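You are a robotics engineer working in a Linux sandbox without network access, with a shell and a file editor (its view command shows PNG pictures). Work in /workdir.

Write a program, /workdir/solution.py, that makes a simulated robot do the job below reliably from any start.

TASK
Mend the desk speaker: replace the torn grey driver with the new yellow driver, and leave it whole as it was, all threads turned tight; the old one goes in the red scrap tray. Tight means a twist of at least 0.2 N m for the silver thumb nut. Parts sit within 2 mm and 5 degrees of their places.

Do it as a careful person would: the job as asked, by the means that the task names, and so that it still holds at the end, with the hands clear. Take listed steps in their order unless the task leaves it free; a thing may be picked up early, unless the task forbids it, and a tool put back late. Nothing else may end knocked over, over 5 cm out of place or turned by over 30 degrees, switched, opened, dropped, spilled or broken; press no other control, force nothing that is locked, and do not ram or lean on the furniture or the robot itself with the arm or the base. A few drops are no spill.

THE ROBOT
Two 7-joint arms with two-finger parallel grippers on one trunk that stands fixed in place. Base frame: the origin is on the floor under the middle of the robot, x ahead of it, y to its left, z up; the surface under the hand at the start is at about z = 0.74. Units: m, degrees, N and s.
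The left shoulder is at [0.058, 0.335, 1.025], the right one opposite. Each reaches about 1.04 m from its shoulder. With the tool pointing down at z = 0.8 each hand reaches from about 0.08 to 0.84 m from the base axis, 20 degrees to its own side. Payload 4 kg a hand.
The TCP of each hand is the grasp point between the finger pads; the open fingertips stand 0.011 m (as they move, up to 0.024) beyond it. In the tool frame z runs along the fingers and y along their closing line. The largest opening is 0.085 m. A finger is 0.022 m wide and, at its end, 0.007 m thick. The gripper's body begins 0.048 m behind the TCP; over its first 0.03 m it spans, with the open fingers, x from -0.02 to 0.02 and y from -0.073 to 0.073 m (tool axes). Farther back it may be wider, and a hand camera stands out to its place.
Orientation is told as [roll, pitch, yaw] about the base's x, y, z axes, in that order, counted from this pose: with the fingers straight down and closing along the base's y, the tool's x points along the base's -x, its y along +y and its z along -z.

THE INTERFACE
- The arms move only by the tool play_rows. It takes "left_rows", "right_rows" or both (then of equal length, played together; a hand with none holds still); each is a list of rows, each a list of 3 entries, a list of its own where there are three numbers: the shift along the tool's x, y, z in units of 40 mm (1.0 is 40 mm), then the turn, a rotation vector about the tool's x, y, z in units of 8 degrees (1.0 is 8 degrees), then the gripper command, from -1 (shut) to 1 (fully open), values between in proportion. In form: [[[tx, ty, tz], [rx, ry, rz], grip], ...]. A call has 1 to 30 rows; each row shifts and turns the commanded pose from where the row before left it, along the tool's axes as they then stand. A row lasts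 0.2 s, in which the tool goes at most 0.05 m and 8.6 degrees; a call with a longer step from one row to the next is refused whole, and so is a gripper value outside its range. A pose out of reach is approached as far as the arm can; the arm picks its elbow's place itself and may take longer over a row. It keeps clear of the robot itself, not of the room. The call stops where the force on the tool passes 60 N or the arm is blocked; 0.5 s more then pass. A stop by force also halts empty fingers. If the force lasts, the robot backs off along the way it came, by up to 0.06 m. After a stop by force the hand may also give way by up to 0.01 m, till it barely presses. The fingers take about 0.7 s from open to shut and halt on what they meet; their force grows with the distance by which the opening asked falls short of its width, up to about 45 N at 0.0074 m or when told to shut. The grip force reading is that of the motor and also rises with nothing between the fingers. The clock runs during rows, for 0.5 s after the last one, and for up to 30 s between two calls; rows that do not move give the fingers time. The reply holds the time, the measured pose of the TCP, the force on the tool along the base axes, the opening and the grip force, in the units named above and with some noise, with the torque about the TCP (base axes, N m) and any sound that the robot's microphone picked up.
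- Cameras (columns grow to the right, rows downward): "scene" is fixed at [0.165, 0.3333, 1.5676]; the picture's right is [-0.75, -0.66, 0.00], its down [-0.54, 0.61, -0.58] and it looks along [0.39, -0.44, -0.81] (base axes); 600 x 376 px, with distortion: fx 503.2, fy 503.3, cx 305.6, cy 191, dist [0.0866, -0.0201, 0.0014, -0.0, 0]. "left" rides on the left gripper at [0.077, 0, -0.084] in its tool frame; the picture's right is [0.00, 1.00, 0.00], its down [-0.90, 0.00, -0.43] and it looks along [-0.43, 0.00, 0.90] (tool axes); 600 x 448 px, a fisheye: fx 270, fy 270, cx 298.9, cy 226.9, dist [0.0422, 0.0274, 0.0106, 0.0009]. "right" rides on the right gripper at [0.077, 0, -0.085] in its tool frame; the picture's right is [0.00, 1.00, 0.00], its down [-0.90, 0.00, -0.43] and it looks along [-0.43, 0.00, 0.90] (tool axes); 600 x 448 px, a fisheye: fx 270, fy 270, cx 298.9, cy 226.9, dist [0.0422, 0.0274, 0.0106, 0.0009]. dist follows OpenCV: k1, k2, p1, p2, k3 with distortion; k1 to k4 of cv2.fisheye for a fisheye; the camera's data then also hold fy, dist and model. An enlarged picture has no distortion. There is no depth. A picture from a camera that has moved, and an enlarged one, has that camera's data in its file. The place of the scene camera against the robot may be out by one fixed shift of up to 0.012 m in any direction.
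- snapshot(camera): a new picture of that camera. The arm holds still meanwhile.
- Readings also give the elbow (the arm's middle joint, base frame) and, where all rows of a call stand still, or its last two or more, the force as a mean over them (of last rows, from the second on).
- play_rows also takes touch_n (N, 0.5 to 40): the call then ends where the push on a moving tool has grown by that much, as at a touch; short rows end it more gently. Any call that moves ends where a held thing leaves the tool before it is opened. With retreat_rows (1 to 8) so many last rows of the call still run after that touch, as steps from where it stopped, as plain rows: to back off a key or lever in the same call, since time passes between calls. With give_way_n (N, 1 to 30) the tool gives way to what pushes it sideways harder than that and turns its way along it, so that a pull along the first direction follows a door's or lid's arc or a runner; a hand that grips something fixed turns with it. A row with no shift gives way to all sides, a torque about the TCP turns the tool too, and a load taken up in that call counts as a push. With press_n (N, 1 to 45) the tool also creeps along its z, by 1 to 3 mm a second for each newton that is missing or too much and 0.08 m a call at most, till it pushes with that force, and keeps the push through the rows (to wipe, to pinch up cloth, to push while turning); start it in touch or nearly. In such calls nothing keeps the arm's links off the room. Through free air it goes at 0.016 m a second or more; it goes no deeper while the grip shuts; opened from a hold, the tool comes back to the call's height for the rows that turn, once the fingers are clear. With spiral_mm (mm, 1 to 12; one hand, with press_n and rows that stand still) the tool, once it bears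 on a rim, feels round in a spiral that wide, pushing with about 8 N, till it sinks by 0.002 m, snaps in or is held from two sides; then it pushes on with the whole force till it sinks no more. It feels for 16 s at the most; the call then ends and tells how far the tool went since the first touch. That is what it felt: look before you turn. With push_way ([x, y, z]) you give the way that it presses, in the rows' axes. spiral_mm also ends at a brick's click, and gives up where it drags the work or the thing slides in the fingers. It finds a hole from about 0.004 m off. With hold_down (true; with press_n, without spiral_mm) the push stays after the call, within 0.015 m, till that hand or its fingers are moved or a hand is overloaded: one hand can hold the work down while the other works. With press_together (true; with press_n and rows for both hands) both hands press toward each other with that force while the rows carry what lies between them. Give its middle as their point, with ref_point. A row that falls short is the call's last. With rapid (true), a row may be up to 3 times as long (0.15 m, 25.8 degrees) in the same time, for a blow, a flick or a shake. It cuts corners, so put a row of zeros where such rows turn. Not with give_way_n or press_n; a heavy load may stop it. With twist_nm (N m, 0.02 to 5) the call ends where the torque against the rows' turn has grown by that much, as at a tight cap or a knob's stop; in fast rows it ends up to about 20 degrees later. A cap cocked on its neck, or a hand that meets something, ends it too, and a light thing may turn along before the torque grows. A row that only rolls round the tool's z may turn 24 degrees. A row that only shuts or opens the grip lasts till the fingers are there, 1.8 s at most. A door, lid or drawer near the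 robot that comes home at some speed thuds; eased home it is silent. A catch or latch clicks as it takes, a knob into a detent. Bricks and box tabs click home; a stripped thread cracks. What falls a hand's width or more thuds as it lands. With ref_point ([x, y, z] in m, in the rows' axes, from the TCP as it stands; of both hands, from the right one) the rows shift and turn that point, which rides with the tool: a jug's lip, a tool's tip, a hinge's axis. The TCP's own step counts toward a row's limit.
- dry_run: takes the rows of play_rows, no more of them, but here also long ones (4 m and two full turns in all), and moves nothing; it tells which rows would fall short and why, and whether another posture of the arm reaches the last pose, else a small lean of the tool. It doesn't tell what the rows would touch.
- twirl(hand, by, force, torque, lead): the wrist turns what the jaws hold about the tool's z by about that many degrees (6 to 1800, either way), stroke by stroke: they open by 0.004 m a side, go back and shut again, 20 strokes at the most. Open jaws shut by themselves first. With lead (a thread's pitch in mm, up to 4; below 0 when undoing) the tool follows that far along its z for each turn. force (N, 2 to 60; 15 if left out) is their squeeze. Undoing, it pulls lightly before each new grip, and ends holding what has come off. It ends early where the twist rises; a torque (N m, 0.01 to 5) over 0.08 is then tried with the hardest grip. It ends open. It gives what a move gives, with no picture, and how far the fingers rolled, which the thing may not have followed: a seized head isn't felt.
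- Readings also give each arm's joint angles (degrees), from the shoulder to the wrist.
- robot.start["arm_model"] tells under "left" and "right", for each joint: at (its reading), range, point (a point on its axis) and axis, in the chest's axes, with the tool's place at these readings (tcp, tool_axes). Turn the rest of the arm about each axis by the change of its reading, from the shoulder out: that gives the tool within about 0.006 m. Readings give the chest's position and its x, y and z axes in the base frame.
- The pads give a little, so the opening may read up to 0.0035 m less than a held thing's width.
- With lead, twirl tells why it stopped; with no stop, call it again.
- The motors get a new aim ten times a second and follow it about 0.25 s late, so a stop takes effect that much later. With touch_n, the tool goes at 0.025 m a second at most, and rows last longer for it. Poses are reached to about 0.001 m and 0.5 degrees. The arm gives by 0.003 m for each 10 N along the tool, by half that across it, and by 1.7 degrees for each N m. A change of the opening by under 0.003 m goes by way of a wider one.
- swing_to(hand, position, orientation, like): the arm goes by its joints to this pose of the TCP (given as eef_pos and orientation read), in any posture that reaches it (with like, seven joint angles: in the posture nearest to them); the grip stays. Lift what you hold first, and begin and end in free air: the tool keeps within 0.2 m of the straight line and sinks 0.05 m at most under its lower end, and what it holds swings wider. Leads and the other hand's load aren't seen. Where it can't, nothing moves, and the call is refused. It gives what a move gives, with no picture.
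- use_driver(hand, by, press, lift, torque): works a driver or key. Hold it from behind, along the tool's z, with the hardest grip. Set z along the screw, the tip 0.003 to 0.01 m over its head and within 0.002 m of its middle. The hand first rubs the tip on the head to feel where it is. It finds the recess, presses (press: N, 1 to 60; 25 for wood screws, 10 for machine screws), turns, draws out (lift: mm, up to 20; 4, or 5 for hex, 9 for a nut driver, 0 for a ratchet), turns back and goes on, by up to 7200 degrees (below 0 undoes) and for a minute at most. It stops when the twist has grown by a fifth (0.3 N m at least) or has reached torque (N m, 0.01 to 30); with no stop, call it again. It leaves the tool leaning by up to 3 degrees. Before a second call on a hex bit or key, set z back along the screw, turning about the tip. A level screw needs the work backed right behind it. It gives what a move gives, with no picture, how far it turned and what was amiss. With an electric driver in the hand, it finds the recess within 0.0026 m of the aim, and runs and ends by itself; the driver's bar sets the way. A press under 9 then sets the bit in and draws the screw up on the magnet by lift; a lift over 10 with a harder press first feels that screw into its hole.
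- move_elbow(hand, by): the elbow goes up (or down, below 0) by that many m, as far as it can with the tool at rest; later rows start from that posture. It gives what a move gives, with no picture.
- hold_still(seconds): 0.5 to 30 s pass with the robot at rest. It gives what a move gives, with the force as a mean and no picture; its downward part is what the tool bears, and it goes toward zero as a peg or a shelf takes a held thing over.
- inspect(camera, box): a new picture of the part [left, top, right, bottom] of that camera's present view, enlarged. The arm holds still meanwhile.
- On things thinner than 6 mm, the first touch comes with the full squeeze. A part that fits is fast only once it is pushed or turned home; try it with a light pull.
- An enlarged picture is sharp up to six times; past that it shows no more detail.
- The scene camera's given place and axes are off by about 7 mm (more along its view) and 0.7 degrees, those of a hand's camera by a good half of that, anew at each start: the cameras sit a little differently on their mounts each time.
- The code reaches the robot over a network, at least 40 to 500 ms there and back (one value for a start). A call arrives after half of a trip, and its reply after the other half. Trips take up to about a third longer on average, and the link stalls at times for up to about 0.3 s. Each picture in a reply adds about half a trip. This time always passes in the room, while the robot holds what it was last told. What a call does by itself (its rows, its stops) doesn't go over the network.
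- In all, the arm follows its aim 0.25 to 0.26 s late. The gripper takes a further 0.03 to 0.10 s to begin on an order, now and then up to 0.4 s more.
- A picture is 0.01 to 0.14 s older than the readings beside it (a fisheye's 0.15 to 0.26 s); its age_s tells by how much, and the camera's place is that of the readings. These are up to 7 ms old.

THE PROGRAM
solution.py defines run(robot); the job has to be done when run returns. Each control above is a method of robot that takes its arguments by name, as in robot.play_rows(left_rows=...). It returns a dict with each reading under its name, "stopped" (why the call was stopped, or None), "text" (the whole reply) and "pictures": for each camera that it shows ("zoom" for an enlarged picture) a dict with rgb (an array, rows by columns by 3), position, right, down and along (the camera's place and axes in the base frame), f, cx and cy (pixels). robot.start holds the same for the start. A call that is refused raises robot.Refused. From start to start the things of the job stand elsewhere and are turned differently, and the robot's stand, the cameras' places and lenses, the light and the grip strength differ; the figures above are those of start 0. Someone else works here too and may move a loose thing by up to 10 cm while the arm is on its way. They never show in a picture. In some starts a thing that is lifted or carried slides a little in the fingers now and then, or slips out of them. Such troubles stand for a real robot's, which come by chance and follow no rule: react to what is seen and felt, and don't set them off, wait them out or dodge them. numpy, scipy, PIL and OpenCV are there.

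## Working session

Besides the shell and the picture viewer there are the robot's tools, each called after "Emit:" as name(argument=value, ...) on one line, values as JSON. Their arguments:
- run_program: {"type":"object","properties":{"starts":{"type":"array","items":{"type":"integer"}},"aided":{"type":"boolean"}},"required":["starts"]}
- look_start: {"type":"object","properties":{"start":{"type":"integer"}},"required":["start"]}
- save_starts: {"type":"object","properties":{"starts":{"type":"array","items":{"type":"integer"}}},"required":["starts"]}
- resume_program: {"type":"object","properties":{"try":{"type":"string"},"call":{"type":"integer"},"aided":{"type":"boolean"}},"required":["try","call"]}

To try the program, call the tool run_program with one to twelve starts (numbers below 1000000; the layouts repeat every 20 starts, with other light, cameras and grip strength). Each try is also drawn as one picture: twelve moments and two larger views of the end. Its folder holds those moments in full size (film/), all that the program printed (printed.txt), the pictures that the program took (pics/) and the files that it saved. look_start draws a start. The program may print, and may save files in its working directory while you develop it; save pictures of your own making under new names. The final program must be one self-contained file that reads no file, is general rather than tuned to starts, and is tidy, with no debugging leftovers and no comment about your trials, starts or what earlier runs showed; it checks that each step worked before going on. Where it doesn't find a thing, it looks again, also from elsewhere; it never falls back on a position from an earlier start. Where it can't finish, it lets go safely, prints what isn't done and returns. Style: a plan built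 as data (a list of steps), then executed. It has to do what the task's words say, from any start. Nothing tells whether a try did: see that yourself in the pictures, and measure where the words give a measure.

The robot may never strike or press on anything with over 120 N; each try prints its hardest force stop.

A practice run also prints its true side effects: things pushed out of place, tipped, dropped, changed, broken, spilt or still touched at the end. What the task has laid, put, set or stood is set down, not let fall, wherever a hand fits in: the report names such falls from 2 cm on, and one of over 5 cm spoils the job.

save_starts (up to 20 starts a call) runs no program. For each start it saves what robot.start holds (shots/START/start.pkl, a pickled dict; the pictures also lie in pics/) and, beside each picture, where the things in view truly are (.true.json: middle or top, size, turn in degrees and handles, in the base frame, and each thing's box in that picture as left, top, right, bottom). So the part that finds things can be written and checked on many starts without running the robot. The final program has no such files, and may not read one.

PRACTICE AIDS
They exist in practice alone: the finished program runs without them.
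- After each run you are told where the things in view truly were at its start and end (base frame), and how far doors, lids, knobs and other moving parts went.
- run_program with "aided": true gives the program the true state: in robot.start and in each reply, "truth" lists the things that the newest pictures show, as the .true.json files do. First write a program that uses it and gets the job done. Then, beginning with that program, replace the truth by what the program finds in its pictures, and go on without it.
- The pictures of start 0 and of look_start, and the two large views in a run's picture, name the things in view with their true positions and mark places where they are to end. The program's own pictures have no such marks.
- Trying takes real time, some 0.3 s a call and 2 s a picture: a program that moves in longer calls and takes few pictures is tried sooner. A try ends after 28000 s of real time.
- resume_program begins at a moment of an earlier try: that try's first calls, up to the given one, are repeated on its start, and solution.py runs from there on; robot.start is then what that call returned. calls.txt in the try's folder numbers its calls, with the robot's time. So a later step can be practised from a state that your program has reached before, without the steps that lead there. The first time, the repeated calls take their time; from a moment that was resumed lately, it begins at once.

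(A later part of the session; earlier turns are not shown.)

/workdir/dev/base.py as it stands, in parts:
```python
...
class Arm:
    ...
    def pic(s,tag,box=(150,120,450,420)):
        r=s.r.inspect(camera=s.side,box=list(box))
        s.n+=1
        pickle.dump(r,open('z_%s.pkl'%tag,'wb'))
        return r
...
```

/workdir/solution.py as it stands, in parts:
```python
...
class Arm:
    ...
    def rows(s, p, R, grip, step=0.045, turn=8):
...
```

View /tmp/m2.png

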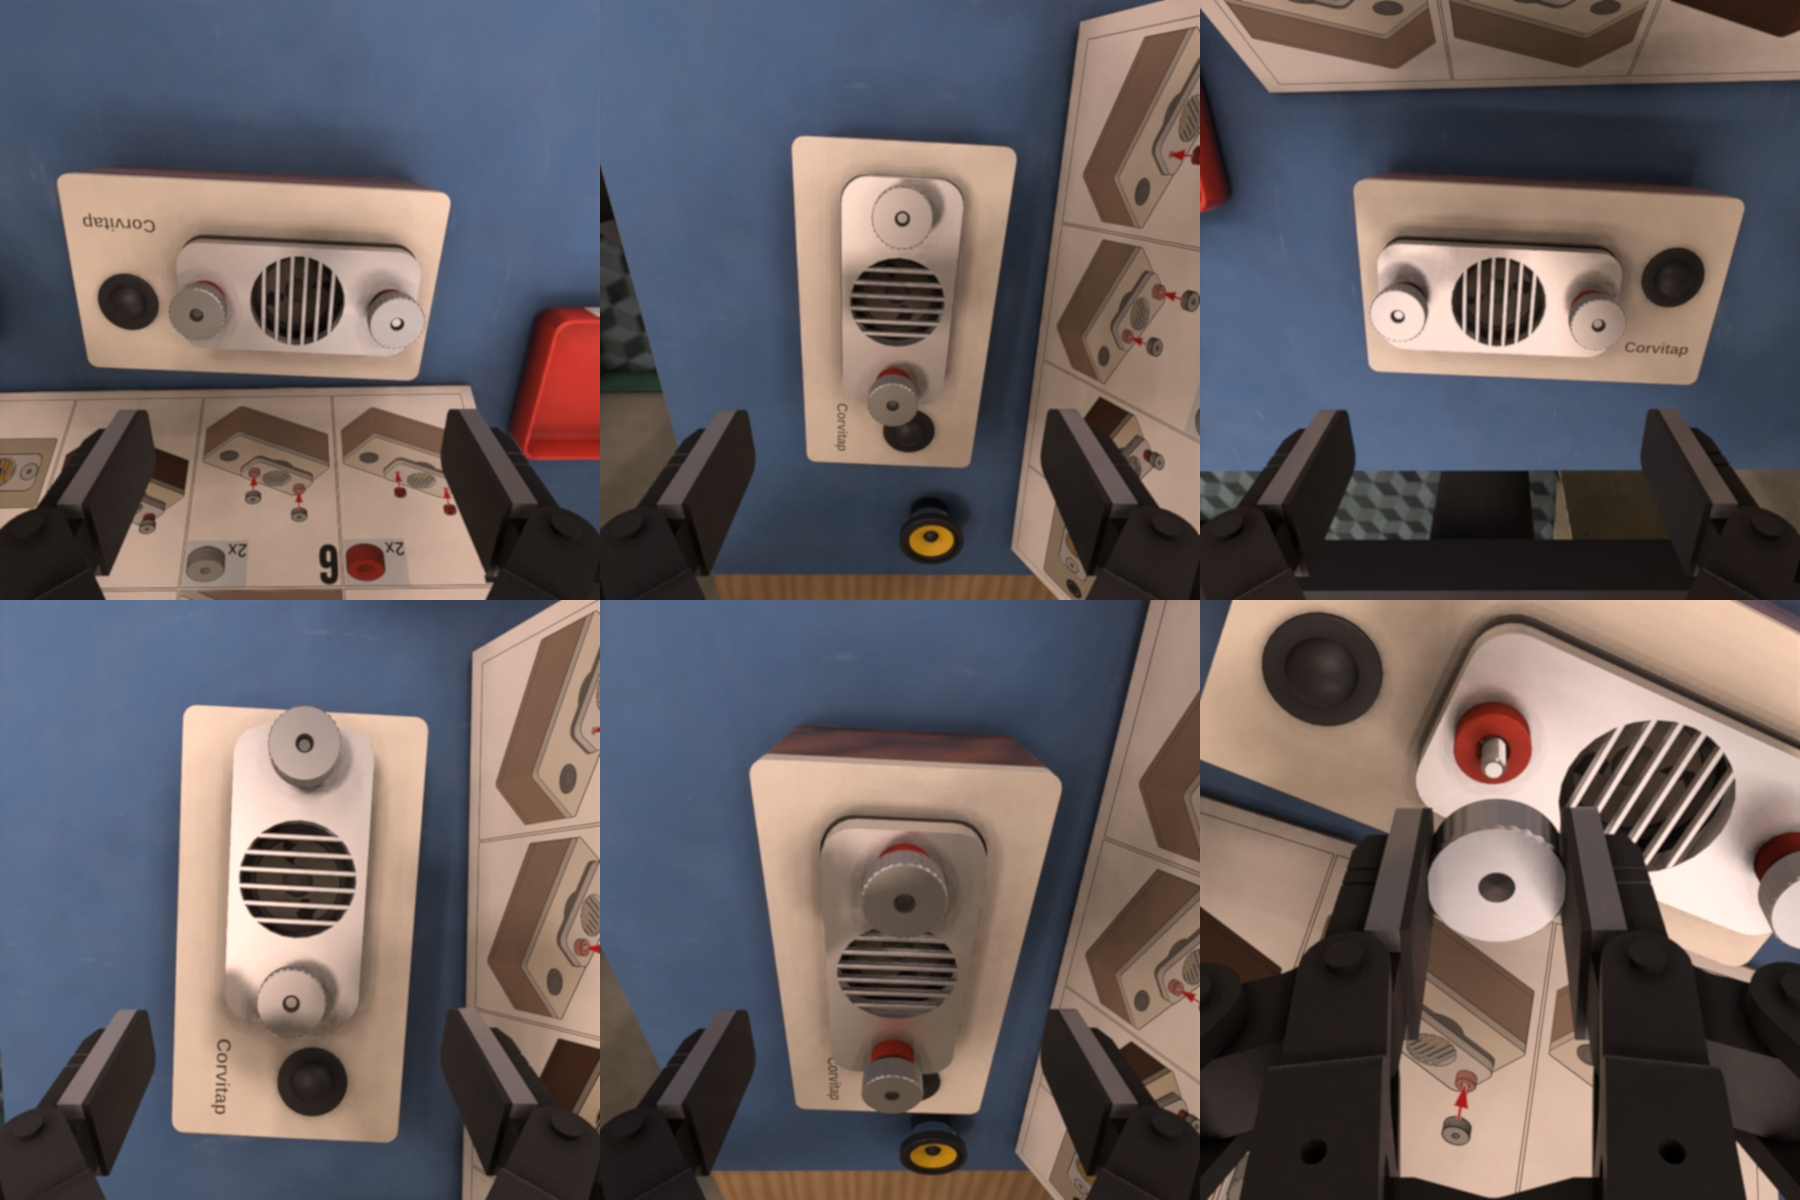

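```bash
cd /workdir; cat > dev/fit0.py <<'EOF'
import numpy as np, cv2, pickle
from scipy.spatial.transform import Rotation as Rot
from scipy.optimize import least_squares
np.set_printoptions(precision=4, suppress=True, linewidth=160)
class View:
    def __init__(s,p):
        s.pic=p; s.img=cv2.GaussianBlur(p['rgb'].astype(np.float32),(0,0),1.0)
        s.R=Rot.from_matrix(np.column_stack([p['right'],p['down'],p['along']])).as_matrix(); s.p=np.array(p['position'])
    def project(s,X,m):
        R=s.R@Rot.from_rotvec(m[3:]).as_matrix(); c=(X-(s.p+s.R@m[:3]))@R
        return np.stack([s.pic['cx']+s.pic['f']*c[...,0]/c[...,2],s.pic['cy']+s.pic['f']*c[...,1]/c[...,2]],-1)
def ring(r,cx,z,n=40,cy=0):
    a=np.linspace(0,2*np.pi,n,endpoint=False); N=np.stack([np.cos(a),np.sin(a),0*a],1)
    return N*r+[cx,cy,z],N
def rect(l,w,z,n=25,r=0.01,cx=0):
    P=[];N=[]
    for sx in(1,-1):
        for t in np.linspace(-w/2+r,w/2-r,n): P.append([cx+sx*l/2,t,z]);N.append([sx,0,0])
        for t in np.linspace(-l/2+r,l/2-r,n): P.append([cx+t,sx*w/2,z]);N.append([0,sx,0])
    return np.array(P),np.array(N,float)
def place(q,P,N):
    R=Rot.from_euler('z',q[2]).as_matrix(); return P@R.T+[q[0],q[1],0],N@R.T
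def edges(v,m,P,N,w,reach):
    uv=v.project(P,m); T=np.cross([0,0,1],N)
    t=v.project(P+1e-4*T,m)-uv; n=np.stack([t[:,1],-t[:,0]],1); n/=np.linalg.norm(n,axis=1,keepdims=True)
    d=v.project(P+1e-4*N,m)-uv; sc=(d*n).sum(1)/1e-4; n*=np.sign(sc)[:,None]; sc=abs(sc)
    K=int(np.ceil(reach*sc.max()*2))+3; s=np.arange(-K,K+1)*0.5
    S=(uv[:,None]+s[None,:,None]*n[:,None]).astype(np.float32)
    pr=cv2.remap(v.img,S[...,0],S[...,1],cv2.INTER_LINEAR,borderMode=cv2.BORDER_REPLICATE)@np.array(w,np.float32)
    g=pr[:,:-4]-pr[:,4:]; s=s[2:-2]
    i=np.clip(g.argmax(1),1,len(s)-2); k=np.arange(len(P)); a,b,c=g[k,i-1],g[k,i],g[k,i+1]
    off=s[i]+0.25*np.clip((a-c)/np.minimum(a-2*b+c,-1e-6),-2,2)
    return uv+off[:,None]*n,n,b,sc
if __name__=='__main__':
    V=[View(pickle.load(open(f'runs/006_start0/z_cal{i}.pkl','rb'))['pictures']['zoom']) for i in range(5)]
    names='x y yaw L W z tw_x tw_y tw_r tw_z g_x g_r g_z n_d n_r n_z'.split()
    x=np.array([0.5126,-0.054,np.radians(-93),0.2,0.11,0.81,0.068,0.0,0.016,0.812,-0.024,0.023,0.831,0.047,0.0033,0.854,0,0,0,0,0,0])
    def model(x):
        return [(rect(x[3],x[4],x[5]),[1,0.3,-0.3],1),(ring(x[8],x[6],x[9],cy=x[7]),[-.33]*3,0),(ring(x[11],x[10],x[12]),[-.33]*3,0),(ring(x[14],x[10]+x[13],x[15],16),[-.33]*3,0),(ring(x[14],x[10]-x[13],x[15],16),[-.33]*3,0)]
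    for reach in (0.008,0.004,0.002,0.001,0.001):
        obs=[]
        for v in V:
            for j,((P,N),w,sil) in enumerate(model(x)):
                if j>2 and reach>0.002: continue
                P,N=place(x,P,N); uv,n,b,sc=edges(v,x[-6:],P,N,w,reach)
                ok=b>8
                if sil: ok&=((v.p-P)*N).sum(1)<0
                obs.append((v,j,ok,uv,n))
        x0=x.copy()
        def res(x,split=False):
            M=model(x); r=[((v.project(place(x,*M[j][0])[0],x[-6:])-uv)*n).sum(1)[ok] for v,j,ok,uv,n in obs]
            if split: return r
            return np.concatenate(r+[(x-x0)*20,[(x[15]-0.854)*1e4,(x[3]-0.2)*1e4,(x[12]-0.831)*1e4]])
        x=least_squares(res,x,loss='cauchy',f_scale=0.4,x_scale=1e-3).x
    for k,n in enumerate(names): print(n,round(x[k]*1000,2) if n!='yaw' else np.degrees(x[k]),end='; ')
    print('\nmount',x[-6:-3]*1000,np.degrees(x[-3:]))
    for (v,j,ok,uv,n),r in zip(obs,res(x,True)): print(j,len(r),np.round(np.median(r),2),np.round(np.median(abs(r)),2),end=' | ' if j<4 else '\n')
EOF
python3 dev/fit0.py
```

```text
x 513.81; y -54.45; yaw -93.45227205387363; L 198.09; W 109.1; z 812.05; tw_x 65.45; tw_y -0.27; tw_r 14.71; tw_z 817.2; g_x -23.71; g_r 23.88; g_z 832.7; n_d 46.45; n_r 3.26; n_z 855.07; 
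mount [ 1.5131  1.8134 -7.0166] [ 0.3454 -0.5138  0.5176]
0 75 -0.06 0.1 | 1 7 2.66 2.66 | 2 40 0.03 0.29 | 3 16 0.08 0.13 | 4 16 -0.13 0.44
0 75 -0.16 0.16 | 1 4 1.09 2.41 | 2 37 0.05 0.16 | 3 16 0.16 0.16 | 4 16 0.03 0.36
0 75 0.09 0.18 | 1 5 -0.04 2.73 | 2 40 0.1 0.24 | 3 16 -0.05 0.16 | 4 16 -0.26 0.26
0 100 0.15 0.27 | 1 6 1.0 2.33 | 2 39 0.09 0.17 | 3 16 -0.01 0.06 | 4 16 -0.01 0.32
0 75 -0.09 0.28 | 1 12 -0.12 0.45 | 2 31 -0.16 0.42 | 3 16 0.56 0.56 | 4 16 0.06 0.23
```

```bash
cd /workdir; python3 - <<'EOF'
import re
s=open('dev/fit0.py').read()
s=s.replace("0.068,0.0,0.016,0.812","0.066,0.0,0.019,0.812")
s=s.replace("return np.concatenate(r+[(x-x0)*20,[(x[15]-0.854)*1e4,(x[3]-0.2)*1e4,(x[12]-0.831)*1e4]])","r=np.concatenate(r); r=np.sign(r)*0.4*np.sqrt(np.log1p((r/0.4)**2)); return np.concatenate([r,(x-x0)*20,[(x[15]-0.854)*1e5,(x[13]-0.047)*1e5]])")
s=s.replace("loss='cauchy',f_scale=0.4,","")
open('dev/fit0.py','w').write(s)
EOF
python3 dev/fit0.py
```

```text
x 513.72; y -54.5; yaw -93.76509350717377; L 198.73; W 109.44; z 812.0; tw_x 70.65; tw_y 11.93; tw_r 16.9; tw_z 812.33; g_x -23.76; g_r 23.97; g_z 832.74; n_d 47.0; n_r 3.32; n_z 854.0; 
mount [ 1.7968  1.9053 -7.6992] [ 0.3556 -0.6103  0.7927]
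0 75 -0.01 0.09 | 1 40 -0.03 0.22 | 2 40 0.13 0.35 | 3 16 0.09 0.52 | 4 16 -0.24 0.26
0 75 -0.13 0.13 | 1 31 -0.04 0.27 | 2 37 0.06 0.22 | 3 16 0.26 0.51 | 4 16 0.13 0.77
0 75 0.06 0.15 | 1 40 0.01 0.17 | 2 40 0.14 0.27 | 3 16 -0.19 0.65 | 4 16 -0.3 0.86
0 100 0.1 0.21 | 1 40 -0.03 0.26 | 2 40 0.05 0.24 | 3 16 0.1 0.31 | 4 16 -0.02 0.26
0 75 -0.07 0.25 | 1 16 -0.58 1.06 | 2 31 -0.18 0.57 | 3 16 1.41 2.03 | 4 16 0.88 2.74
```

```bash
cd /workdir; cat > dev/fit1.py <<'EOF'
from fit0 import *
import sys
V=[View(pickle.load(open(f'runs/006_start0/z_cal{i}.pkl','rb'))['pictures']['zoom']) for i in range(5)]
names='x y yaw L W z tw_x tw_y tw_r tw_z g_x g_r g_z n_d n_r n_z'.split()
def run(fixed,use,views=range(5)):
    x=np.array([0.5136,-0.0543,np.radians(-93.5),0.2,0.11,0.812,0.071,0.012,0.017,0.8125,-0.024,0.024,0.831,0.047,0.0033,0.854,0.0018,0.0019,-0.006,0.006,-0.01,0.009])
    xf=x.copy()
    def model(x):
        return [(rect(x[3],x[4],x[5]),[1,0.3,-0.3],1),(ring(x[8],x[6],x[9],cy=x[7]),[-.33]*3,0),(ring(x[11],x[10],x[12]),[-.33]*3,0),(ring(x[14],x[10]+x[13],x[15],16),[-.33]*3,0),(ring(x[14],x[10]-x[13],x[15],16),[-.33]*3,0)]
    for reach in (0.004,0.002,0.001,0.001):
        obs=[]
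        for v in [V[i] for i in views]:
            for j,((P,N),w,sil) in enumerate(model(x)):
                if j>2 and reach>0.002 or j not in use: continue
                P,N=place(x,P,N); uv,n,b,sc=edges(v,x[-6:],P,N,w,reach)
                ok=b>8
                if sil: ok&=((v.p-P)*N).sum(1)<0
                obs.append((v,j,ok,uv,n))
        x0=x.copy()
        def res(x,split=False):
            M=model(x); r=[((v.project(place(x,*M[j][0])[0],x[-6:])-uv)*n).sum(1)[ok] for v,j,ok,uv,n in obs]
            if split: return r
            r=np.concatenate(r); r=np.sign(r)*0.4*np.sqrt(np.log1p((r/0.4)**2)); return np.concatenate([r,(x-x0)*20,(x-xf)[[names.index(k) for k in fixed]]*1e5])
        x=least_squares(res,x,x_scale=1e-3).x
    print('FIXED',fixed,use)
    for k,n in enumerate(names): print(n,round(x[k]*1000,2) if n!='yaw' else round(np.degrees(x[k]),2),end='; ')
    print('\nmount',x[-6:-3]*1000,np.degrees(x[-3:]), [round(float(np.median(abs(r))),2) for r in res(x,True)])
run(['L','W'],[0,1])
run(['L','W','z'],[0,1])
run([],[0,1])
run(['L','W'],[0,1,2,3,4])
run([],[0,1,2,3,4])
run(['L','W','z'],[0,1],[0,1,2])
run(['L','W','z'],[0,1],[0,2])
EOF
python3 dev/fit1.py
```

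```text
FIXED ['L', 'W'] [0, 1]
x 513.47; y -54.62; yaw -94.4; L 200.0; W 110.0; z 811.89; tw_x 70.93; tw_y 11.99; tw_r 16.93; tw_z 812.6; g_x -24.0; g_r 24.0; g_z 831.0; n_d 47.0; n_r 3.3; n_z 854.0; 
mount [ 2.4991  2.6097 -8.8181] [ 0.4605 -0.8492  1.385 ] [0.09, 0.17, 0.18, 0.17, 0.16, 0.14, 0.18, 0.15, 0.36, 1.04]
FIXED ['L', 'W', 'z'] [0, 1]
x 513.48; y -54.63; yaw -94.38; L 200.0; W 110.0; z 812.0; tw_x 70.96; tw_y 11.99; tw_r 16.94; tw_z 812.65; g_x -24.0; g_r 24.0; g_z 831.0; n_d 47.0; n_r 3.3; n_z 854.0; 
mount [ 2.4812  2.5909 -8.9286] [ 0.4499 -0.8425  1.3702] [0.08, 0.17, 0.18, 0.22, 0.16, 0.17, 0.18, 0.16, 0.34, 1.04]
FIXED [] [0, 1]
x 513.55; y -54.51; yaw -94.23; L 198.73; W 109.51; z 811.87; tw_x 70.48; tw_y 11.88; tw_r 16.83; tw_z 812.69; g_x -24.0; g_r 24.0; g_z 831.0; n_d 47.0; n_r 3.3; n_z 854.0; 
mount [ 2.4416  2.4926 -7.4869] [ 0.4671 -0.821   1.242 ] [0.1, 0.21, 0.11, 0.22, 0.12, 0.15, 0.2, 0.16, 0.09, 0.65]
FIXED ['L', 'W'] [0, 1, 2, 3, 4]
x 513.79; y -54.66; yaw -93.53; L 200.0; W 110.0; z 811.96; tw_x 70.97; tw_y 11.98; tw_r 16.98; tw_z 812.5; g_x -23.9; g_r 24.07; g_z 833.08; n_d 46.77; n_r 3.27; n_z 855.77; 
mount [ 1.6501  2.1815 -8.9393] [ 0.3704 -0.5433  0.5784] [0.06, 0.19, 0.34, 0.33, 0.64, 0.15, 0.22, 0.23, 0.16, 0.47, 0.22, 0.22, 0.25, 0.25, 0.24, 0.22, 0.27, 0.23, 0.15, 0.34, 0.55, 1.31, 0.61, 0.7, 0.31]
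FIXED [] [0, 1, 2, 3, 4]
x 513.8; y -54.44; yaw -93.53; L 198.03; W 109.07; z 812.01; tw_x 70.33; tw_y 11.86; tw_r 16.83; tw_z 812.53; g_x -23.69; g_r 23.87; g_z 832.73; n_d 46.42; n_r 3.25; n_z 855.09; 
mount [ 1.6556  1.8994 -6.8907] [ 0.3653 -0.5529  0.5914] [0.13, 0.23, 0.28, 0.16, 0.42, 0.17, 0.25, 0.16, 0.15, 0.39, 0.14, 0.22, 0.26, 0.15, 0.28, 0.27, 0.27, 0.22, 0.1, 0.42, 0.25, 0.72, 0.41, 0.47, 0.3]
FIXED ['L', 'W', 'z'] [0, 1]
x 513.91; y -54.66; yaw -93.3; L 200.0; W 110.0; z 812.0; tw_x 70.94; tw_y 11.96; tw_r 16.96; tw_z 812.63; g_x -24.0; g_r 24.0; g_z 831.0; n_d 47.0; n_r 3.3; n_z 854.0; 
mount [ 1.0152  2.6731 -8.9958] [ 0.4642 -0.3875  0.4217] [0.05, 0.2, 0.17, 0.16, 0.1, 0.13]
FIXED ['L', 'W', 'z'] [0, 1]
x 513.86; y -54.66; yaw -93.41; L 200.0; W 110.0; z 812.0; tw_x 71.01; tw_y 11.93; tw_r 16.99; tw_z 812.48; g_x -24.0; g_r 24.0; g_z 831.0; n_d 47.0; n_r 3.3; n_z 854.0; 
mount [ 0.9972  2.6537 -9.0653] [ 0.4633 -0.404   0.535 ] [0.06, 0.24, 0.09, 0.17]
```

```bash
cd /workdir; cat > dev/fit2.py <<'EOF'
from fit0 import *
import sys
V=[View(pickle.load(open(f'runs/006_start0/z_cal{i}.pkl','rb'))['pictures']['zoom']) for i in range(5)]
F=V[0].pic['f']
names='x y yaw L W z tw_x tw_y tw_r tw_z g_x g_r g_z n_d n_r n_z f'.split()
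def run(fixed,use,views=range(5)):
    x=np.array([0.5136,-0.0543,np.radians(-93.5),0.2,0.11,0.812,0.071,0.012,0.017,0.8125,-0.024,0.024,0.831,0.047,0.0033,0.854,0.1,0.0018,0.0019,-0.006,0.006,-0.01,0.009])
    xf=x.copy()
    def model(x):
        for v in V: v.pic['f']=F*x[16]*10
        return [(rect(x[3],x[4],x[5]),[1,0.3,-0.3],1),(ring(x[8],x[6],x[9],cy=x[7]),[-.33]*3,0),(ring(x[11],x[10],x[12]),[-.33]*3,0),(ring(x[14],x[10]+x[13],x[15],16),[-.33]*3,0),(ring(x[14],x[10]-x[13],x[15],16),[-.33]*3,0)]
    for reach in (0.004,0.002,0.001,0.001):
        obs=[]
        for v in [V[i] for i in views]:
            for j,((P,N),w,sil) in enumerate(model(x)):
                if j>2 and reach>0.002 or j not in use: continue
                P,N=place(x,P,N); uv,n,b,sc=edges(v,x[-6:],P,N,w,reach)
                ok=b>8
                if sil: ok&=((v.p-P)*N).sum(1)<0
                obs.append((v,j,ok,uv,n))
        x0=x.copy()
        def res(x,split=False):
            M=model(x); r=[((v.project(place(x,*M[j][0])[0],x[-6:])-uv)*n).sum(1)[ok] for v,j,ok,uv,n in obs]
            if split: return r
            r=np.concatenate(r); r=np.sign(r)*0.4*np.sqrt(np.log1p((r/0.4)**2)); return np.concatenate([r,(x-x0)*20,(x-xf)[[names.index(k) for k in fixed]]*1e5])
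        x=least_squares(res,x,x_scale=1e-3).x
    print('FIXED',fixed,use)
    for k,n in enumerate(names): print(n,round(x[k]*1000,2) if n!='yaw' else round(np.degrees(x[k]),2),end='; ')
    print('\nmount',x[-6:-3]*1000,np.degrees(x[-3:]), [round(float(np.median(abs(r))),2) for r in res(x,True)])
run(['L','W'],[0,1])
run(['L','W'],[0,1,2,3,4])
run(['L','W'],[0,1,2,3,4],[0,1,2,3])
run(['L','W','f'],[0,1,2,3,4],[0,1,2,3])
EOF
python3 dev/fit2.py
```

```text
FIXED ['L', 'W'] [0, 1]
x 513.49; y -54.63; yaw -94.37; L 200.0; W 110.0; z 811.97; tw_x 70.95; tw_y 11.99; tw_r 16.93; tw_z 812.63; g_x -24.0; g_r 24.0; g_z 831.0; n_d 47.0; n_r 3.3; n_z 854.0; f 99.7; 
mount [ 2.4774  2.7311 -8.1924] [ 0.4848 -0.8425  1.3559] [0.05, 0.19, 0.2, 0.19, 0.12, 0.15, 0.18, 0.16, 0.33, 1.06]
FIXED ['L', 'W'] [0, 1, 2, 3, 4]
x 513.79; y -54.67; yaw -93.52; L 200.0; W 110.0; z 811.98; tw_x 70.96; tw_y 11.99; tw_r 16.98; tw_z 812.52; g_x -23.91; g_r 24.07; g_z 833.1; n_d 46.77; n_r 3.27; n_z 855.78; f 100.0; 
mount [ 1.6438  2.1862 -8.9545] [ 0.3692 -0.5409  0.5711] [0.07, 0.19, 0.33, 0.3, 0.63, 0.15, 0.17, 0.23, 0.15, 0.42, 0.19, 0.21, 0.28, 0.3, 0.29, 0.21, 0.27, 0.23, 0.15, 0.34, 0.55, 1.31, 0.56, 0.7, 0.28]
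FIXED ['L', 'W'] [0, 1, 2, 3, 4]
x 513.75; y -54.63; yaw -93.57; L 200.0; W 110.0; z 811.81; tw_x 71.06; tw_y 12.02; tw_r 17.0; tw_z 812.21; g_x -23.91; g_r 24.08; g_z 832.77; n_d 46.9; n_r 3.3; n_z 855.2; f 100.03; 
mount [ 1.5744  2.1798 -8.951 ] [ 0.3834 -0.5315  0.6231] [0.07, 0.18, 0.27, 0.11, 0.31, 0.17, 0.22, 0.13, 0.27, 0.18, 0.18, 0.15, 0.27, 0.26, 0.33, 0.2, 0.27, 0.22, 0.16, 0.25]
FIXED ['L', 'W', 'f'] [0, 1, 2, 3, 4]
x 513.75; y -54.63; yaw -93.57; L 200.0; W 110.0; z 811.81; tw_x 71.06; tw_y 12.02; tw_r 17.01; tw_z 812.2; g_x -23.91; g_r 24.08; g_z 832.77; n_d 46.9; n_r 3.3; n_z 855.19; f 100.0; 
mount [ 1.5706  2.1875 -8.8727] [ 0.3867 -0.5297  0.615 ] [0.06, 0.19, 0.29, 0.1, 0.33, 0.19, 0.23, 0.14, 0.28, 0.17, 0.17, 0.16, 0.3, 0.24, 0.33, 0.2, 0.27, 0.22, 0.16, 0.25]
```

```bash
cd /workdir; cat > dev/mech.py <<'EOF'
import numpy as np, cv2, pickle, os
from scipy.spatial.transform import Rotation as Rot
from scipy.optimize import least_squares
np.set_printoptions(precision=4, suppress=True, linewidth=160)
R0=np.diag([-1.0,1,-1]); Z=[0,0,0]
def ori(yaw,lean=0): return Rot.from_euler('yz',[lean,yaw],degrees=True).as_matrix()@R0
def G(gap): return float(np.clip(gap/0.085*2-1,-1,1))
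def tip(g): return float(np.interp(g,[0,.024,.04,.058,.07,.085],[.024,.0238,.0224,.0194,.0162,.0109]))
def unit(d): return np.array([np.cos(np.radians(d)),np.sin(np.radians(d))])
def az(p): return np.degrees(np.arctan2(p[1]+0.335,p[0]-0.058))
class Arm:
    def __init__(s,robot,side):
        s.r,s.side,s.last,s.grip=robot,side,robot.start,1.0
        s.p,s.R=s.pose(); s.yaw=s.last[side+'_orientation'][2]; s.lean=0
    def pose(s): return np.array(s.last[s.side+'_eef_pos']),Rot.from_euler('xyz',s.last[s.side+'_orientation'],degrees=True).as_matrix()@R0
    def get(s,k): return s.last[s.side+'_'+k]
    def seg(s,p=None,yaw=None,lean=None,gap=None,step=0.045):
        p=s.p if p is None else np.array(p,float); yaw=s.yaw if yaw is None else yaw; lean=s.lean if lean is None else lean
        if gap is not None: s.grip=G(gap)
        d=np.linalg.norm(p-s.p); rows=[]
        if d<0.003 and abs(yaw-s.yaw)>9 and lean==s.lean==0:
            E=ori(s.yaw); rows.append([list(s.R.T@(p-s.p)*[1,1,0]/0.04),list(Rot.from_matrix(s.R.T@E).as_rotvec(degrees=True)/8),s.grip])
            n=int(np.ceil(abs(yaw-s.yaw)/22))
            rows+=[[[0,0,-(p[2]-s.p[2])/n/0.04],[0,0,-(yaw-s.yaw)/n/8],s.grip] for i in range(n)]
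        else:
            n=int(max(1,np.ceil(d/step),np.ceil(np.hypot(yaw-s.yaw,lean-s.lean)/7.8))); R=s.R
            for i in range(1,n+1):
                Rn=ori(s.yaw+(yaw-s.yaw)*i/n,s.lean+(lean-s.lean)*i/n)
                rows.append([list(R.T@(p-s.p)/n/0.04),list(Rot.from_matrix(R.T@Rn).as_rotvec(degrees=True)/8),s.grip]); R=Rn
        s.p,s.yaw,s.lean,s.R=p,yaw,lean,ori(yaw,lean)
        return [[[float(v) for v in a],[float(v) for v in b],g] for a,b,g in rows]
    def still(s,gap=None,n=1):
        if gap is not None: s.grip=G(gap)
        return [[Z,Z,s.grip]]*n
    def play(s,rows,tag='',leak=0.3,**kw):
        for i in range(0,len(rows),30):
            s.last=s.r.play_rows(**{s.side+'_rows':rows[i:i+30]},**kw)
            if s.last['stopped']: break
        p,R=s.pose(); l=s.last
        print('%-9s'%tag,l['time'],p,'err',np.round((p-s.p)*1e3,1),np.round(Rot.from_matrix(R@s.R.T).as_rotvec(degrees=True),1),'F',s.get('ft_force'),'Tz',s.get('wrist_torque')[2],'gap',s.get('finger_gap'),s.get('grasp_force'),'j7',s.get('joint angles')[6],'elb',s.get('elbow')[1],(l['stopped'] or '')[:150],l.get('sound',''))
        if l['stopped']:
            s.yaw+=Rot.from_matrix(R@s.R.T).as_rotvec(degrees=True)[2]; s.p=p; s.R=R
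        else:
            s.p=s.p+leak*(p-s.p); s.R=Rot.from_rotvec(leak*Rot.from_matrix(R@s.R.T).as_rotvec()).as_matrix()@s.R
        return l
    def go(s,p=None,yaw=None,lean=None,gap=None,step=0.045,tag='',**kw): return s.play(s.seg(p,yaw,lean,gap,step),tag,**kw)
    def z(s,z): return [s.p[0],s.p[1],z]
class View:
    def __init__(s,p):
        s.pic=p; s.img=cv2.GaussianBlur(p['rgb'].astype(np.float32),(0,0),1.0)
        s.R=Rot.from_matrix(np.column_stack([p['right'],p['down'],p['along']])).as_matrix(); s.p=np.array(p['position'])
    def project(s,X,m):
        R=s.R@Rot.from_rotvec(m[3:]).as_matrix(); c=(X-(s.p+s.R@m[:3]))@R
        return np.stack([s.pic['cx']+s.pic['f']*c[...,0]/c[...,2],s.pic['cy']+s.pic['f']*c[...,1]/c[...,2]],-1)
def ring(r,cx,z,n=40,cy=0):
    a=np.linspace(0,2*np.pi,n,endpoint=False); N=np.stack([np.cos(a),np.sin(a),0*a],1)
    return N*r+[cx,cy,z],N
def rect(l,w,z,n=25,r=0.01,cx=0):
    P=[];N=[]
    for sx in(1,-1):
        for t in np.linspace(-w/2+r,w/2-r,n): P.append([cx+sx*l/2,t,z]);N.append([sx,0,0])
        for t in np.linspace(-l/2+r,l/2-r,n): P.append([cx+t,sx*w/2,z]);N.append([0,sx,0])
    return np.array(P),np.array(N,float)
def place(q,P,N):
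    R=Rot.from_euler('z',q[2]).as_matrix(); return P@R.T+[q[0],q[1],0],N@R.T
def edges(v,m,P,N,w,reach):
    uv=v.project(P,m); T=np.cross([0,0,1],N)
    t=v.project(P+1e-4*T,m)-uv; n=np.stack([t[:,1],-t[:,0]],1); n/=np.linalg.norm(n,axis=1,keepdims=True)
    d=v.project(P+1e-4*N,m)-uv; sc=(d*n).sum(1)/1e-4; n*=np.sign(sc)[:,None]; sc=abs(sc)
    K=int(np.ceil(reach*np.median(sc)*2))+3; s=np.arange(-K,K+1)*0.5
    S=(uv[:,None]+s[None,:,None]*n[:,None]).astype(np.float32)
    pr=cv2.remap(v.img,S[...,0],S[...,1],cv2.INTER_LINEAR,borderMode=cv2.BORDER_REPLICATE)@np.array(w,np.float32)
    g=pr[:,:-4]-pr[:,4:]; s=s[2:-2]
    i=np.clip(g.argmax(1),1,len(s)-2); k=np.arange(len(P)); a,b,c=g[k,i-1],g[k,i],g[k,i+1]
    off=s[i]+0.25*np.clip((a-c)/np.minimum(a-2*b+c,-1e-6),-2,2)
    return uv+off[:,None]*n,n,b*((uv>3)&(uv<596)).all(1),sc
CAB=[(rect(.2,.11,.812),[1,0.3,-0.3],1),(ring(.017,.071,.8125,cy=.012),[-.33]*3,0)]
def fitcab(V,q,m,cal=False,reaches=(0.004,0.002,0.001)):
    x=np.r_[q,m]
    for reach in reaches:
        obs=[]
        for v in V:
            for (P0,N0),w,sil in CAB:
                P,N=place(x,P0,N0); uv,n,b,sc=edges(v,x[3:],P,N,w,reach); ok=b>8
                if sil: ok&=((v.p-P)*N).sum(1)<0
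                obs.append((v,P0[ok],uv[ok],n[ok]))
        x0=x.copy()
        def raw(y):
            y=y if cal else np.r_[y,m]
            return np.concatenate([((v.project(place(y,P,P)[0],y[3:])-uv)*n).sum(1) for v,P,uv,n in obs])
        def res(y):
            r=raw(y); c=reach*400; return np.r_[np.sign(r)*c*np.sqrt(np.log1p((r/c)**2)),(y-x0[:len(y)])*20]
        y=least_squares(res,x if cal else x[:3],x_scale=1e-3).x; x[:len(y)]=y
    r=raw(y); print('   cab',x[:2],np.degrees(x[2]).round(2),'inl',(abs(r)<1).sum(),len(r),np.median(abs(r)).round(2),*((x[3:6]*1e3,np.degrees(x[6:])) if cal else ()))
    return x[:3],x[3:]
class Job:
    def __init__(s,robot):
        s.r=robot; s.a=Arm(robot,'right'); s.n=0
    def pic(s,tag,box=(150,60,450,360),show=()):
        r=s.r.inspect(camera='right',box=list(box)) if box else s.r.snapshot(camera='right')
        p=list(r['pictures'].values())[0]
        pickle.dump(dict(pic=p,truth=r.get('truth'),last={k:v for k,v in s.a.last.items() if k!='pictures'},mount=getattr(s,'m',None)),open('z_%s.pkl'%tag,'wb'))
        s.truth=r.get('truth',[])
        for t in s.truth:
            if any(n in t['name'] for n in show) and 'centre' in t: print('      ',t['name'],t['centre'],t['yaw'],t['tilt'])
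        return View(p)
    def at(s,d): return s.q[:2]+d*unit(np.degrees(s.q[2]))
    def psi(s):
        n=az(s.at(-0.024))-180; t=np.degrees(s.q[2]); return n+(t-n+90)%180-90
    def relook(s,tag,show=()):
        s.q,_=fitcab([s.pic(tag,show=show)],s.q,s.m)
    def save(s,tag):
        a=s.a; pickle.dump(dict(q=s.q,m=s.m,p=a.p,R=a.R,yaw=a.yaw,grip=a.grip,time=a.last['time']),open('s_%s.pkl'%tag,'wb'))
    def load(s,f):
        d=pickle.load(open(f,'rb')); a=s.a; s.q,s.m,a.p,a.R,a.yaw,a.grip=d['q'],d['m'],d['p'],d['R'],d['yaw'],d['grip']
    def park(s,name,xy,yaw,drop,w,zt=0.90,z0=0.74):
        a=s.a
        a.play(a.seg(a.z(zt),step=0.02),'lift'); s.pic('hand_'+name,(150,100,450,400))
        a.play(a.seg([*xy,zt],yaw)+a.seg([*xy,z0+drop+0.006]),'over')
        a.go([*xy,z0+drop-0.004],step=0.002,touch_n=3,tag='set'); print('   set at',a.p[2]-drop)
        a.play(a.still(w+0.012)+a.seg(a.z(z0+drop+0.045)),'free'); s.pic('table_'+name,(150,100,450,400))
        a.go(a.z(zt),tag='up')
EOF
cat dev/mech.py > solution.py; cat >> solution.py <<'EOF'
SP={'nutA':(0.39,-0.22),'nutB':(0.39,-0.27),'washA':(0.44,-0.24),'washB':(0.44,-0.29),'grille':(0.372,-0.05),'plate':(0.385,0.11)}
def run(robot):
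    j=Job(robot); a=j.a; b=Arm(robot,'left')
    b.go([0.33,0.42,1.08],tag='left')
    j.q=np.array([0.513,-0.054,np.radians(-93)]); j.m=np.zeros(6)
    c=j.q[:2]; n=az(c)-180; V=[]
    for i,(dy,z,back,side,lean) in enumerate([(90,0.97,0.03,0.05,0),(30,0.91,0.0,-0.04,0),(-30,0.91,0.06,0.0,12),(-90,0.97,0.0,-0.05,0)]):
        y=n+dy; a.go([*(c+back*unit(y)+side*unit(y+90)),z],y,lean,tag='cal'); V.append(j.pic('cal%d'%i,(130,30,470,370)))
    j.q,j.m=fitcab(V,j.q,j.m,True,(0.012,0.006,0.003,0.0015,0.001))
    for name,d in (('nutA',0.023),('nutB',-0.071)):
        y0=az(j.at(d))-360; z=0.840+0.002+tip(0.026)
        a.go([*j.at(d),0.90],y0,0,0.038,tag='above'); j.relook('above_'+name)
        xy=j.at(d); a.go([*xy,z],step=0.01,tag='down')
        for k in range(12):
            z+=0.00075
            a.play(a.still(0 if k==0 else 0.0235)+a.seg([*xy,z],y0+270),'stroke',leak=0.15)
            if k>=6:
                r=a.go([*xy,z+0.010],step=0.002,touch_n=3,tag='pull')
                if not r['stopped']: break
            a.play(a.still(0.033)+a.seg([*xy,z],y0),'back')
        a.play(a.still(0),'squeeze')
        j.park(name,SP[name],j.psi(),0.002+tip(0.026),0.026)
    for name,d,w,z0,up in (('washA',0.023,0.02,0.831,0.0015),('washB',-0.071,0.02,0.831,0.0015),('grille',-0.024,0.057,0.822,0.002),('plate',-0.024,0.06,0.818,0.0)):
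        a.go([*j.at(d),0.90],j.psi(),0,w+0.014,tag='above'); j.relook('above_'+name,('grille','plate','washer','cab'))
        drop=up+tip(w); a.go([*j.at(d),z0+drop],step=0.015,tag='down')
        a.play(a.still(0),'grip')
        j.park(name,SP[name],j.psi(),drop,w)
    a.go([*j.at(-0.024),0.90],j.psi(),0,0.07,tag='above'); j.relook('above_old',('driver','cab'))
    drop=0.0308+tip(0.056); a.go([*j.at(-0.024),0.782+drop],lean=0,step=0.015,tag='down'); a.play(a.still(0),'grip')
    a.play(a.seg(a.z(0.93),step=0.02),'lift'); j.pic('hand_old',(150,100,450,400))
    t=np.array([0.59,0.185]); a.go([*t,0.93],az(t)-180,8,tag='to tray'); j.pic('over_tray',None)
    a.go([*t,0.744+drop+0.01],tag='low'); a.go([*t,0.744+drop-0.006],step=0.002,touch_n=3,tag='set')
    a.play(a.still(0.068)+a.seg(a.z(0.90)),'free'); j.pic('tray',show=('driver',))
    a.go([*j.at(-0.024),0.92],j.psi(),0,0.085,tag='above'); j.relook('empty')
    a.go([0.42,-0.06,1.03],-180,tag='overview'); j.pic('overview',None,('nut','washer','grille','clamp','driver','cab')); j.pic('overview_zoom',(60,0,540,300))
    j.save('apart')
EOF
```

```text
(no output)
```

Emit:
run_program(starts=[0], aided=true)

```text
start 0: the program ran to its end; ended at 324 s after 133 calls; force stops 0; side effects: none; picture: runs/007_start0/film.png
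truly, at the start (base frame, m): wooden speaker cabinet middle [0.513, -0.054, 0.796], turned -93.0 degrees; new yellow driver middle [0.542, -0.27, 0.758], turned -107.0 degrees; black clamp plate middle [0.514, -0.03, 0.82], turned -93.0 degrees; silver grille middle [0.514, -0.03, 0.826], turned -93.0 degrees; red rubber washer middle [0.516, 0.017, 0.835], turned -93.0 degrees; red rubber washer middle [0.511, -0.077, 0.835], turned -93.0 degrees; silver thumb nut middle [0.516, 0.017, 0.847], turned -93.0 degrees; silver thumb nut middle [0.511, -0.077, 0.847], turned -93.0 degrees; torn grey driver middle [0.514, -0.03, 0.8], turned -93.0 degrees; scrap top [0.61, 0.205, 0.744], turned -90.0 degrees; red scrap tray middle [0.61, 0.205, 0.755], turned -90.0 degrees; desk speaker leaflet middle [0.716, -0.103, 0.873], turned -89.0 degrees; red silicone pad middle [0.425, 0.405, 0.744], turned 0.0 degrees; press plate middle [0.595, 0.415, 0.757], turned -90.0 degrees; yellow buffer middle [0.442, 0.55, 0.746], turned -90.0 degrees; black thumb nut middle [0.382, 0.539, 0.747], turned -90.0 degrees
truly, at the end (base frame, m): wooden speaker cabinet middle [0.515, -0.056, 0.796], turned -92.0 degrees; new yellow driver middle [0.542, -0.27, 0.758], turned -107.0 degrees; black clamp plate middle [0.384, 0.11, 0.742], turned -92.0 degrees; silver grille middle [0.373, -0.047, 0.745], turned -93.0 degrees; red rubber washer middle [0.438, -0.289, 0.744], turned -82.0 degrees; red rubber washer middle [0.439, -0.239, 0.744], turned -82.0 degrees; silver thumb nut middle [0.39, -0.269, 0.747], turned 131.0 degrees; silver thumb nut middle [0.389, -0.219, 0.747], turned 131.0 degrees; torn grey driver middle [0.594, 0.19, 0.762], turned -135.0 degrees; scrap top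 [0.61, 0.205, 0.744], turned -90.0 degrees; red silicone pad middle [0.425, 0.405, 0.744], turned 0.0 degrees; black thumb nut middle [0.382, 0.539, 0.747], turned -90.0 degrees; desk speaker leaflet middle [0.716, -0.103, 0.873], turned -89.0 degrees; yellow buffer middle [0.442, 0.55, 0.746], turned -90.0 degrees; black thumb nut middle [0.382, 0.601, 0.747], turned -90.0 degrees; yellow buffer middle [0.442, 0.605, 0.746], turned -90.0 degrees
0.  -0. ] F [-0.3, -0.2, 0.8] Tz -0.02 gap 0.0699 0.1 j7 26.3 elb -0.2996  
       wooden speaker cabinet [0.515, -0.056, 0.796] -92.0 0
       new yellow driver [0.542, -0.27, 0.758] -107.0 0
       torn grey driver [0.517, -0.033, 0.8] -92.0 0
   cab [ 0.5159 -0.0575] -92.89 inl 138 140 0.13
down      304.9 [ 0.516  -0.0345  0.8323] err [-1.1 -1.  -0.2] [-0.  -0.1 -0. ] F [0.5, 0.0, 0.1] Tz 0.04 gap 0.0699 0.0 j7 23.4 elb -0.2899  
grip      306.7 [ 0.5162 -0.0346  0.8326] err [-0.6 -0.8  0.1] [-0.1  0.  -0. ] F [-1.2, 0.5, 0.3] Tz -0.02 gap 0.0563 45.1 j7 23.5 elb -0.2881  
lift      308.4 [ 0.5161 -0.0351  0.9289] err [-0.5 -1.1 -1.1] [-0.2  0.1 -0. ] F [0.0, -0.5, -1.0] Tz 0.01 gap 0.0563 44.7 j7 27.8 elb -0.2999  
to tray   310.7 [0.591  0.1847 0.9301] err [ 1.  -0.3  0.1] [-0.2  0.2 -0.2] F [0.0, -0.2, -1.5] Tz 0.0 gap 0.0563 44.7 j7 -4.7 elb -0.0806  
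low       313.1 [0.5925 0.1859 0.8072] err [2.5 0.9 2.7] [-0.2 -0.1 -0.2] F [-0.1, -0.5, -1.1] Tz -0.01 gap 0.0563 44.1 j7 -11.7 elb -0.1039  
set       315.1 [0.5913 0.1863 0.7959] err [1.3 1.3 7.4] [-0.2 -0.1 -0.2] F [0.4, -0.2, -0.5] Tz 0.0 gap 0.0563 44.4 j7 -12.1 elb -0.1013 stopped in row 7 (right hand): the force on the tool changed by as much as was asked; the commanded pose now lies on the row's line, as far along as t 
free      317.5 [0.5907 0.1857 0.9011] err [-0.6 -0.6  1.1] [ 0.1  0.1 -0. ] F [-0.4, -1.2, -0.3] Tz 0.0 gap 0.0687 0.1 j7 -7.6 elb -0.0918  
       new yellow driver [0.542, -0.27, 0.758] -107.0 0
       torn grey driver [0.594, 0.19, 0.762] -135.0 0
above     319.8 [ 0.5149 -0.0365  0.9186] err [-2.2 -3.  -1.4] [ 0.5 -0.   0.2] F [-1.1, -0.5, -0.1] Tz 0.02 gap 0.0854 0.1 j7 27.3 elb -0.3072  
   cab [ 0.5155 -0.0579] -92.64 inl 140 140 0.14
overview  323.1 [ 0.4208 -0.0604  1.03  ] err [ 0.8 -0.4  0. ] [ 0.1  0.1 -0.3] F [0.3, 0.6, 0.3] Tz 0.01 gap 0.0854 0.0 j7 -50.4 elb -0.3019  
       wooden speaker cabinet [0.515, -0.056, 0.796] -92.0 0
       new yellow driver [0.542, -0.27, 0.758] -107.0 0
       black clamp plate [0.384, 0.11, 0.742] -92.0 0
       silver grille [0.373, -0.047, 0.745] -93.0 0
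       red rubber washer [0.438, -0.289, 0.744] -82.0 0
       red rubber washer [0.439, -0.239, 0.744] -82.0 0
       silver thumb nut [0.39, -0.269, 0.747] 131.0 0
       silver thumb nut [0.389, -0.219, 0.747] 131.0 0
       torn grey driver [0.594, 0.19, 0.762] -135.0 0
       black thumb nut [0.382, 0.539, 0.747] -90.0 0
       black thumb nut [0.382, 0.601, 0.747] -90.0 0
```

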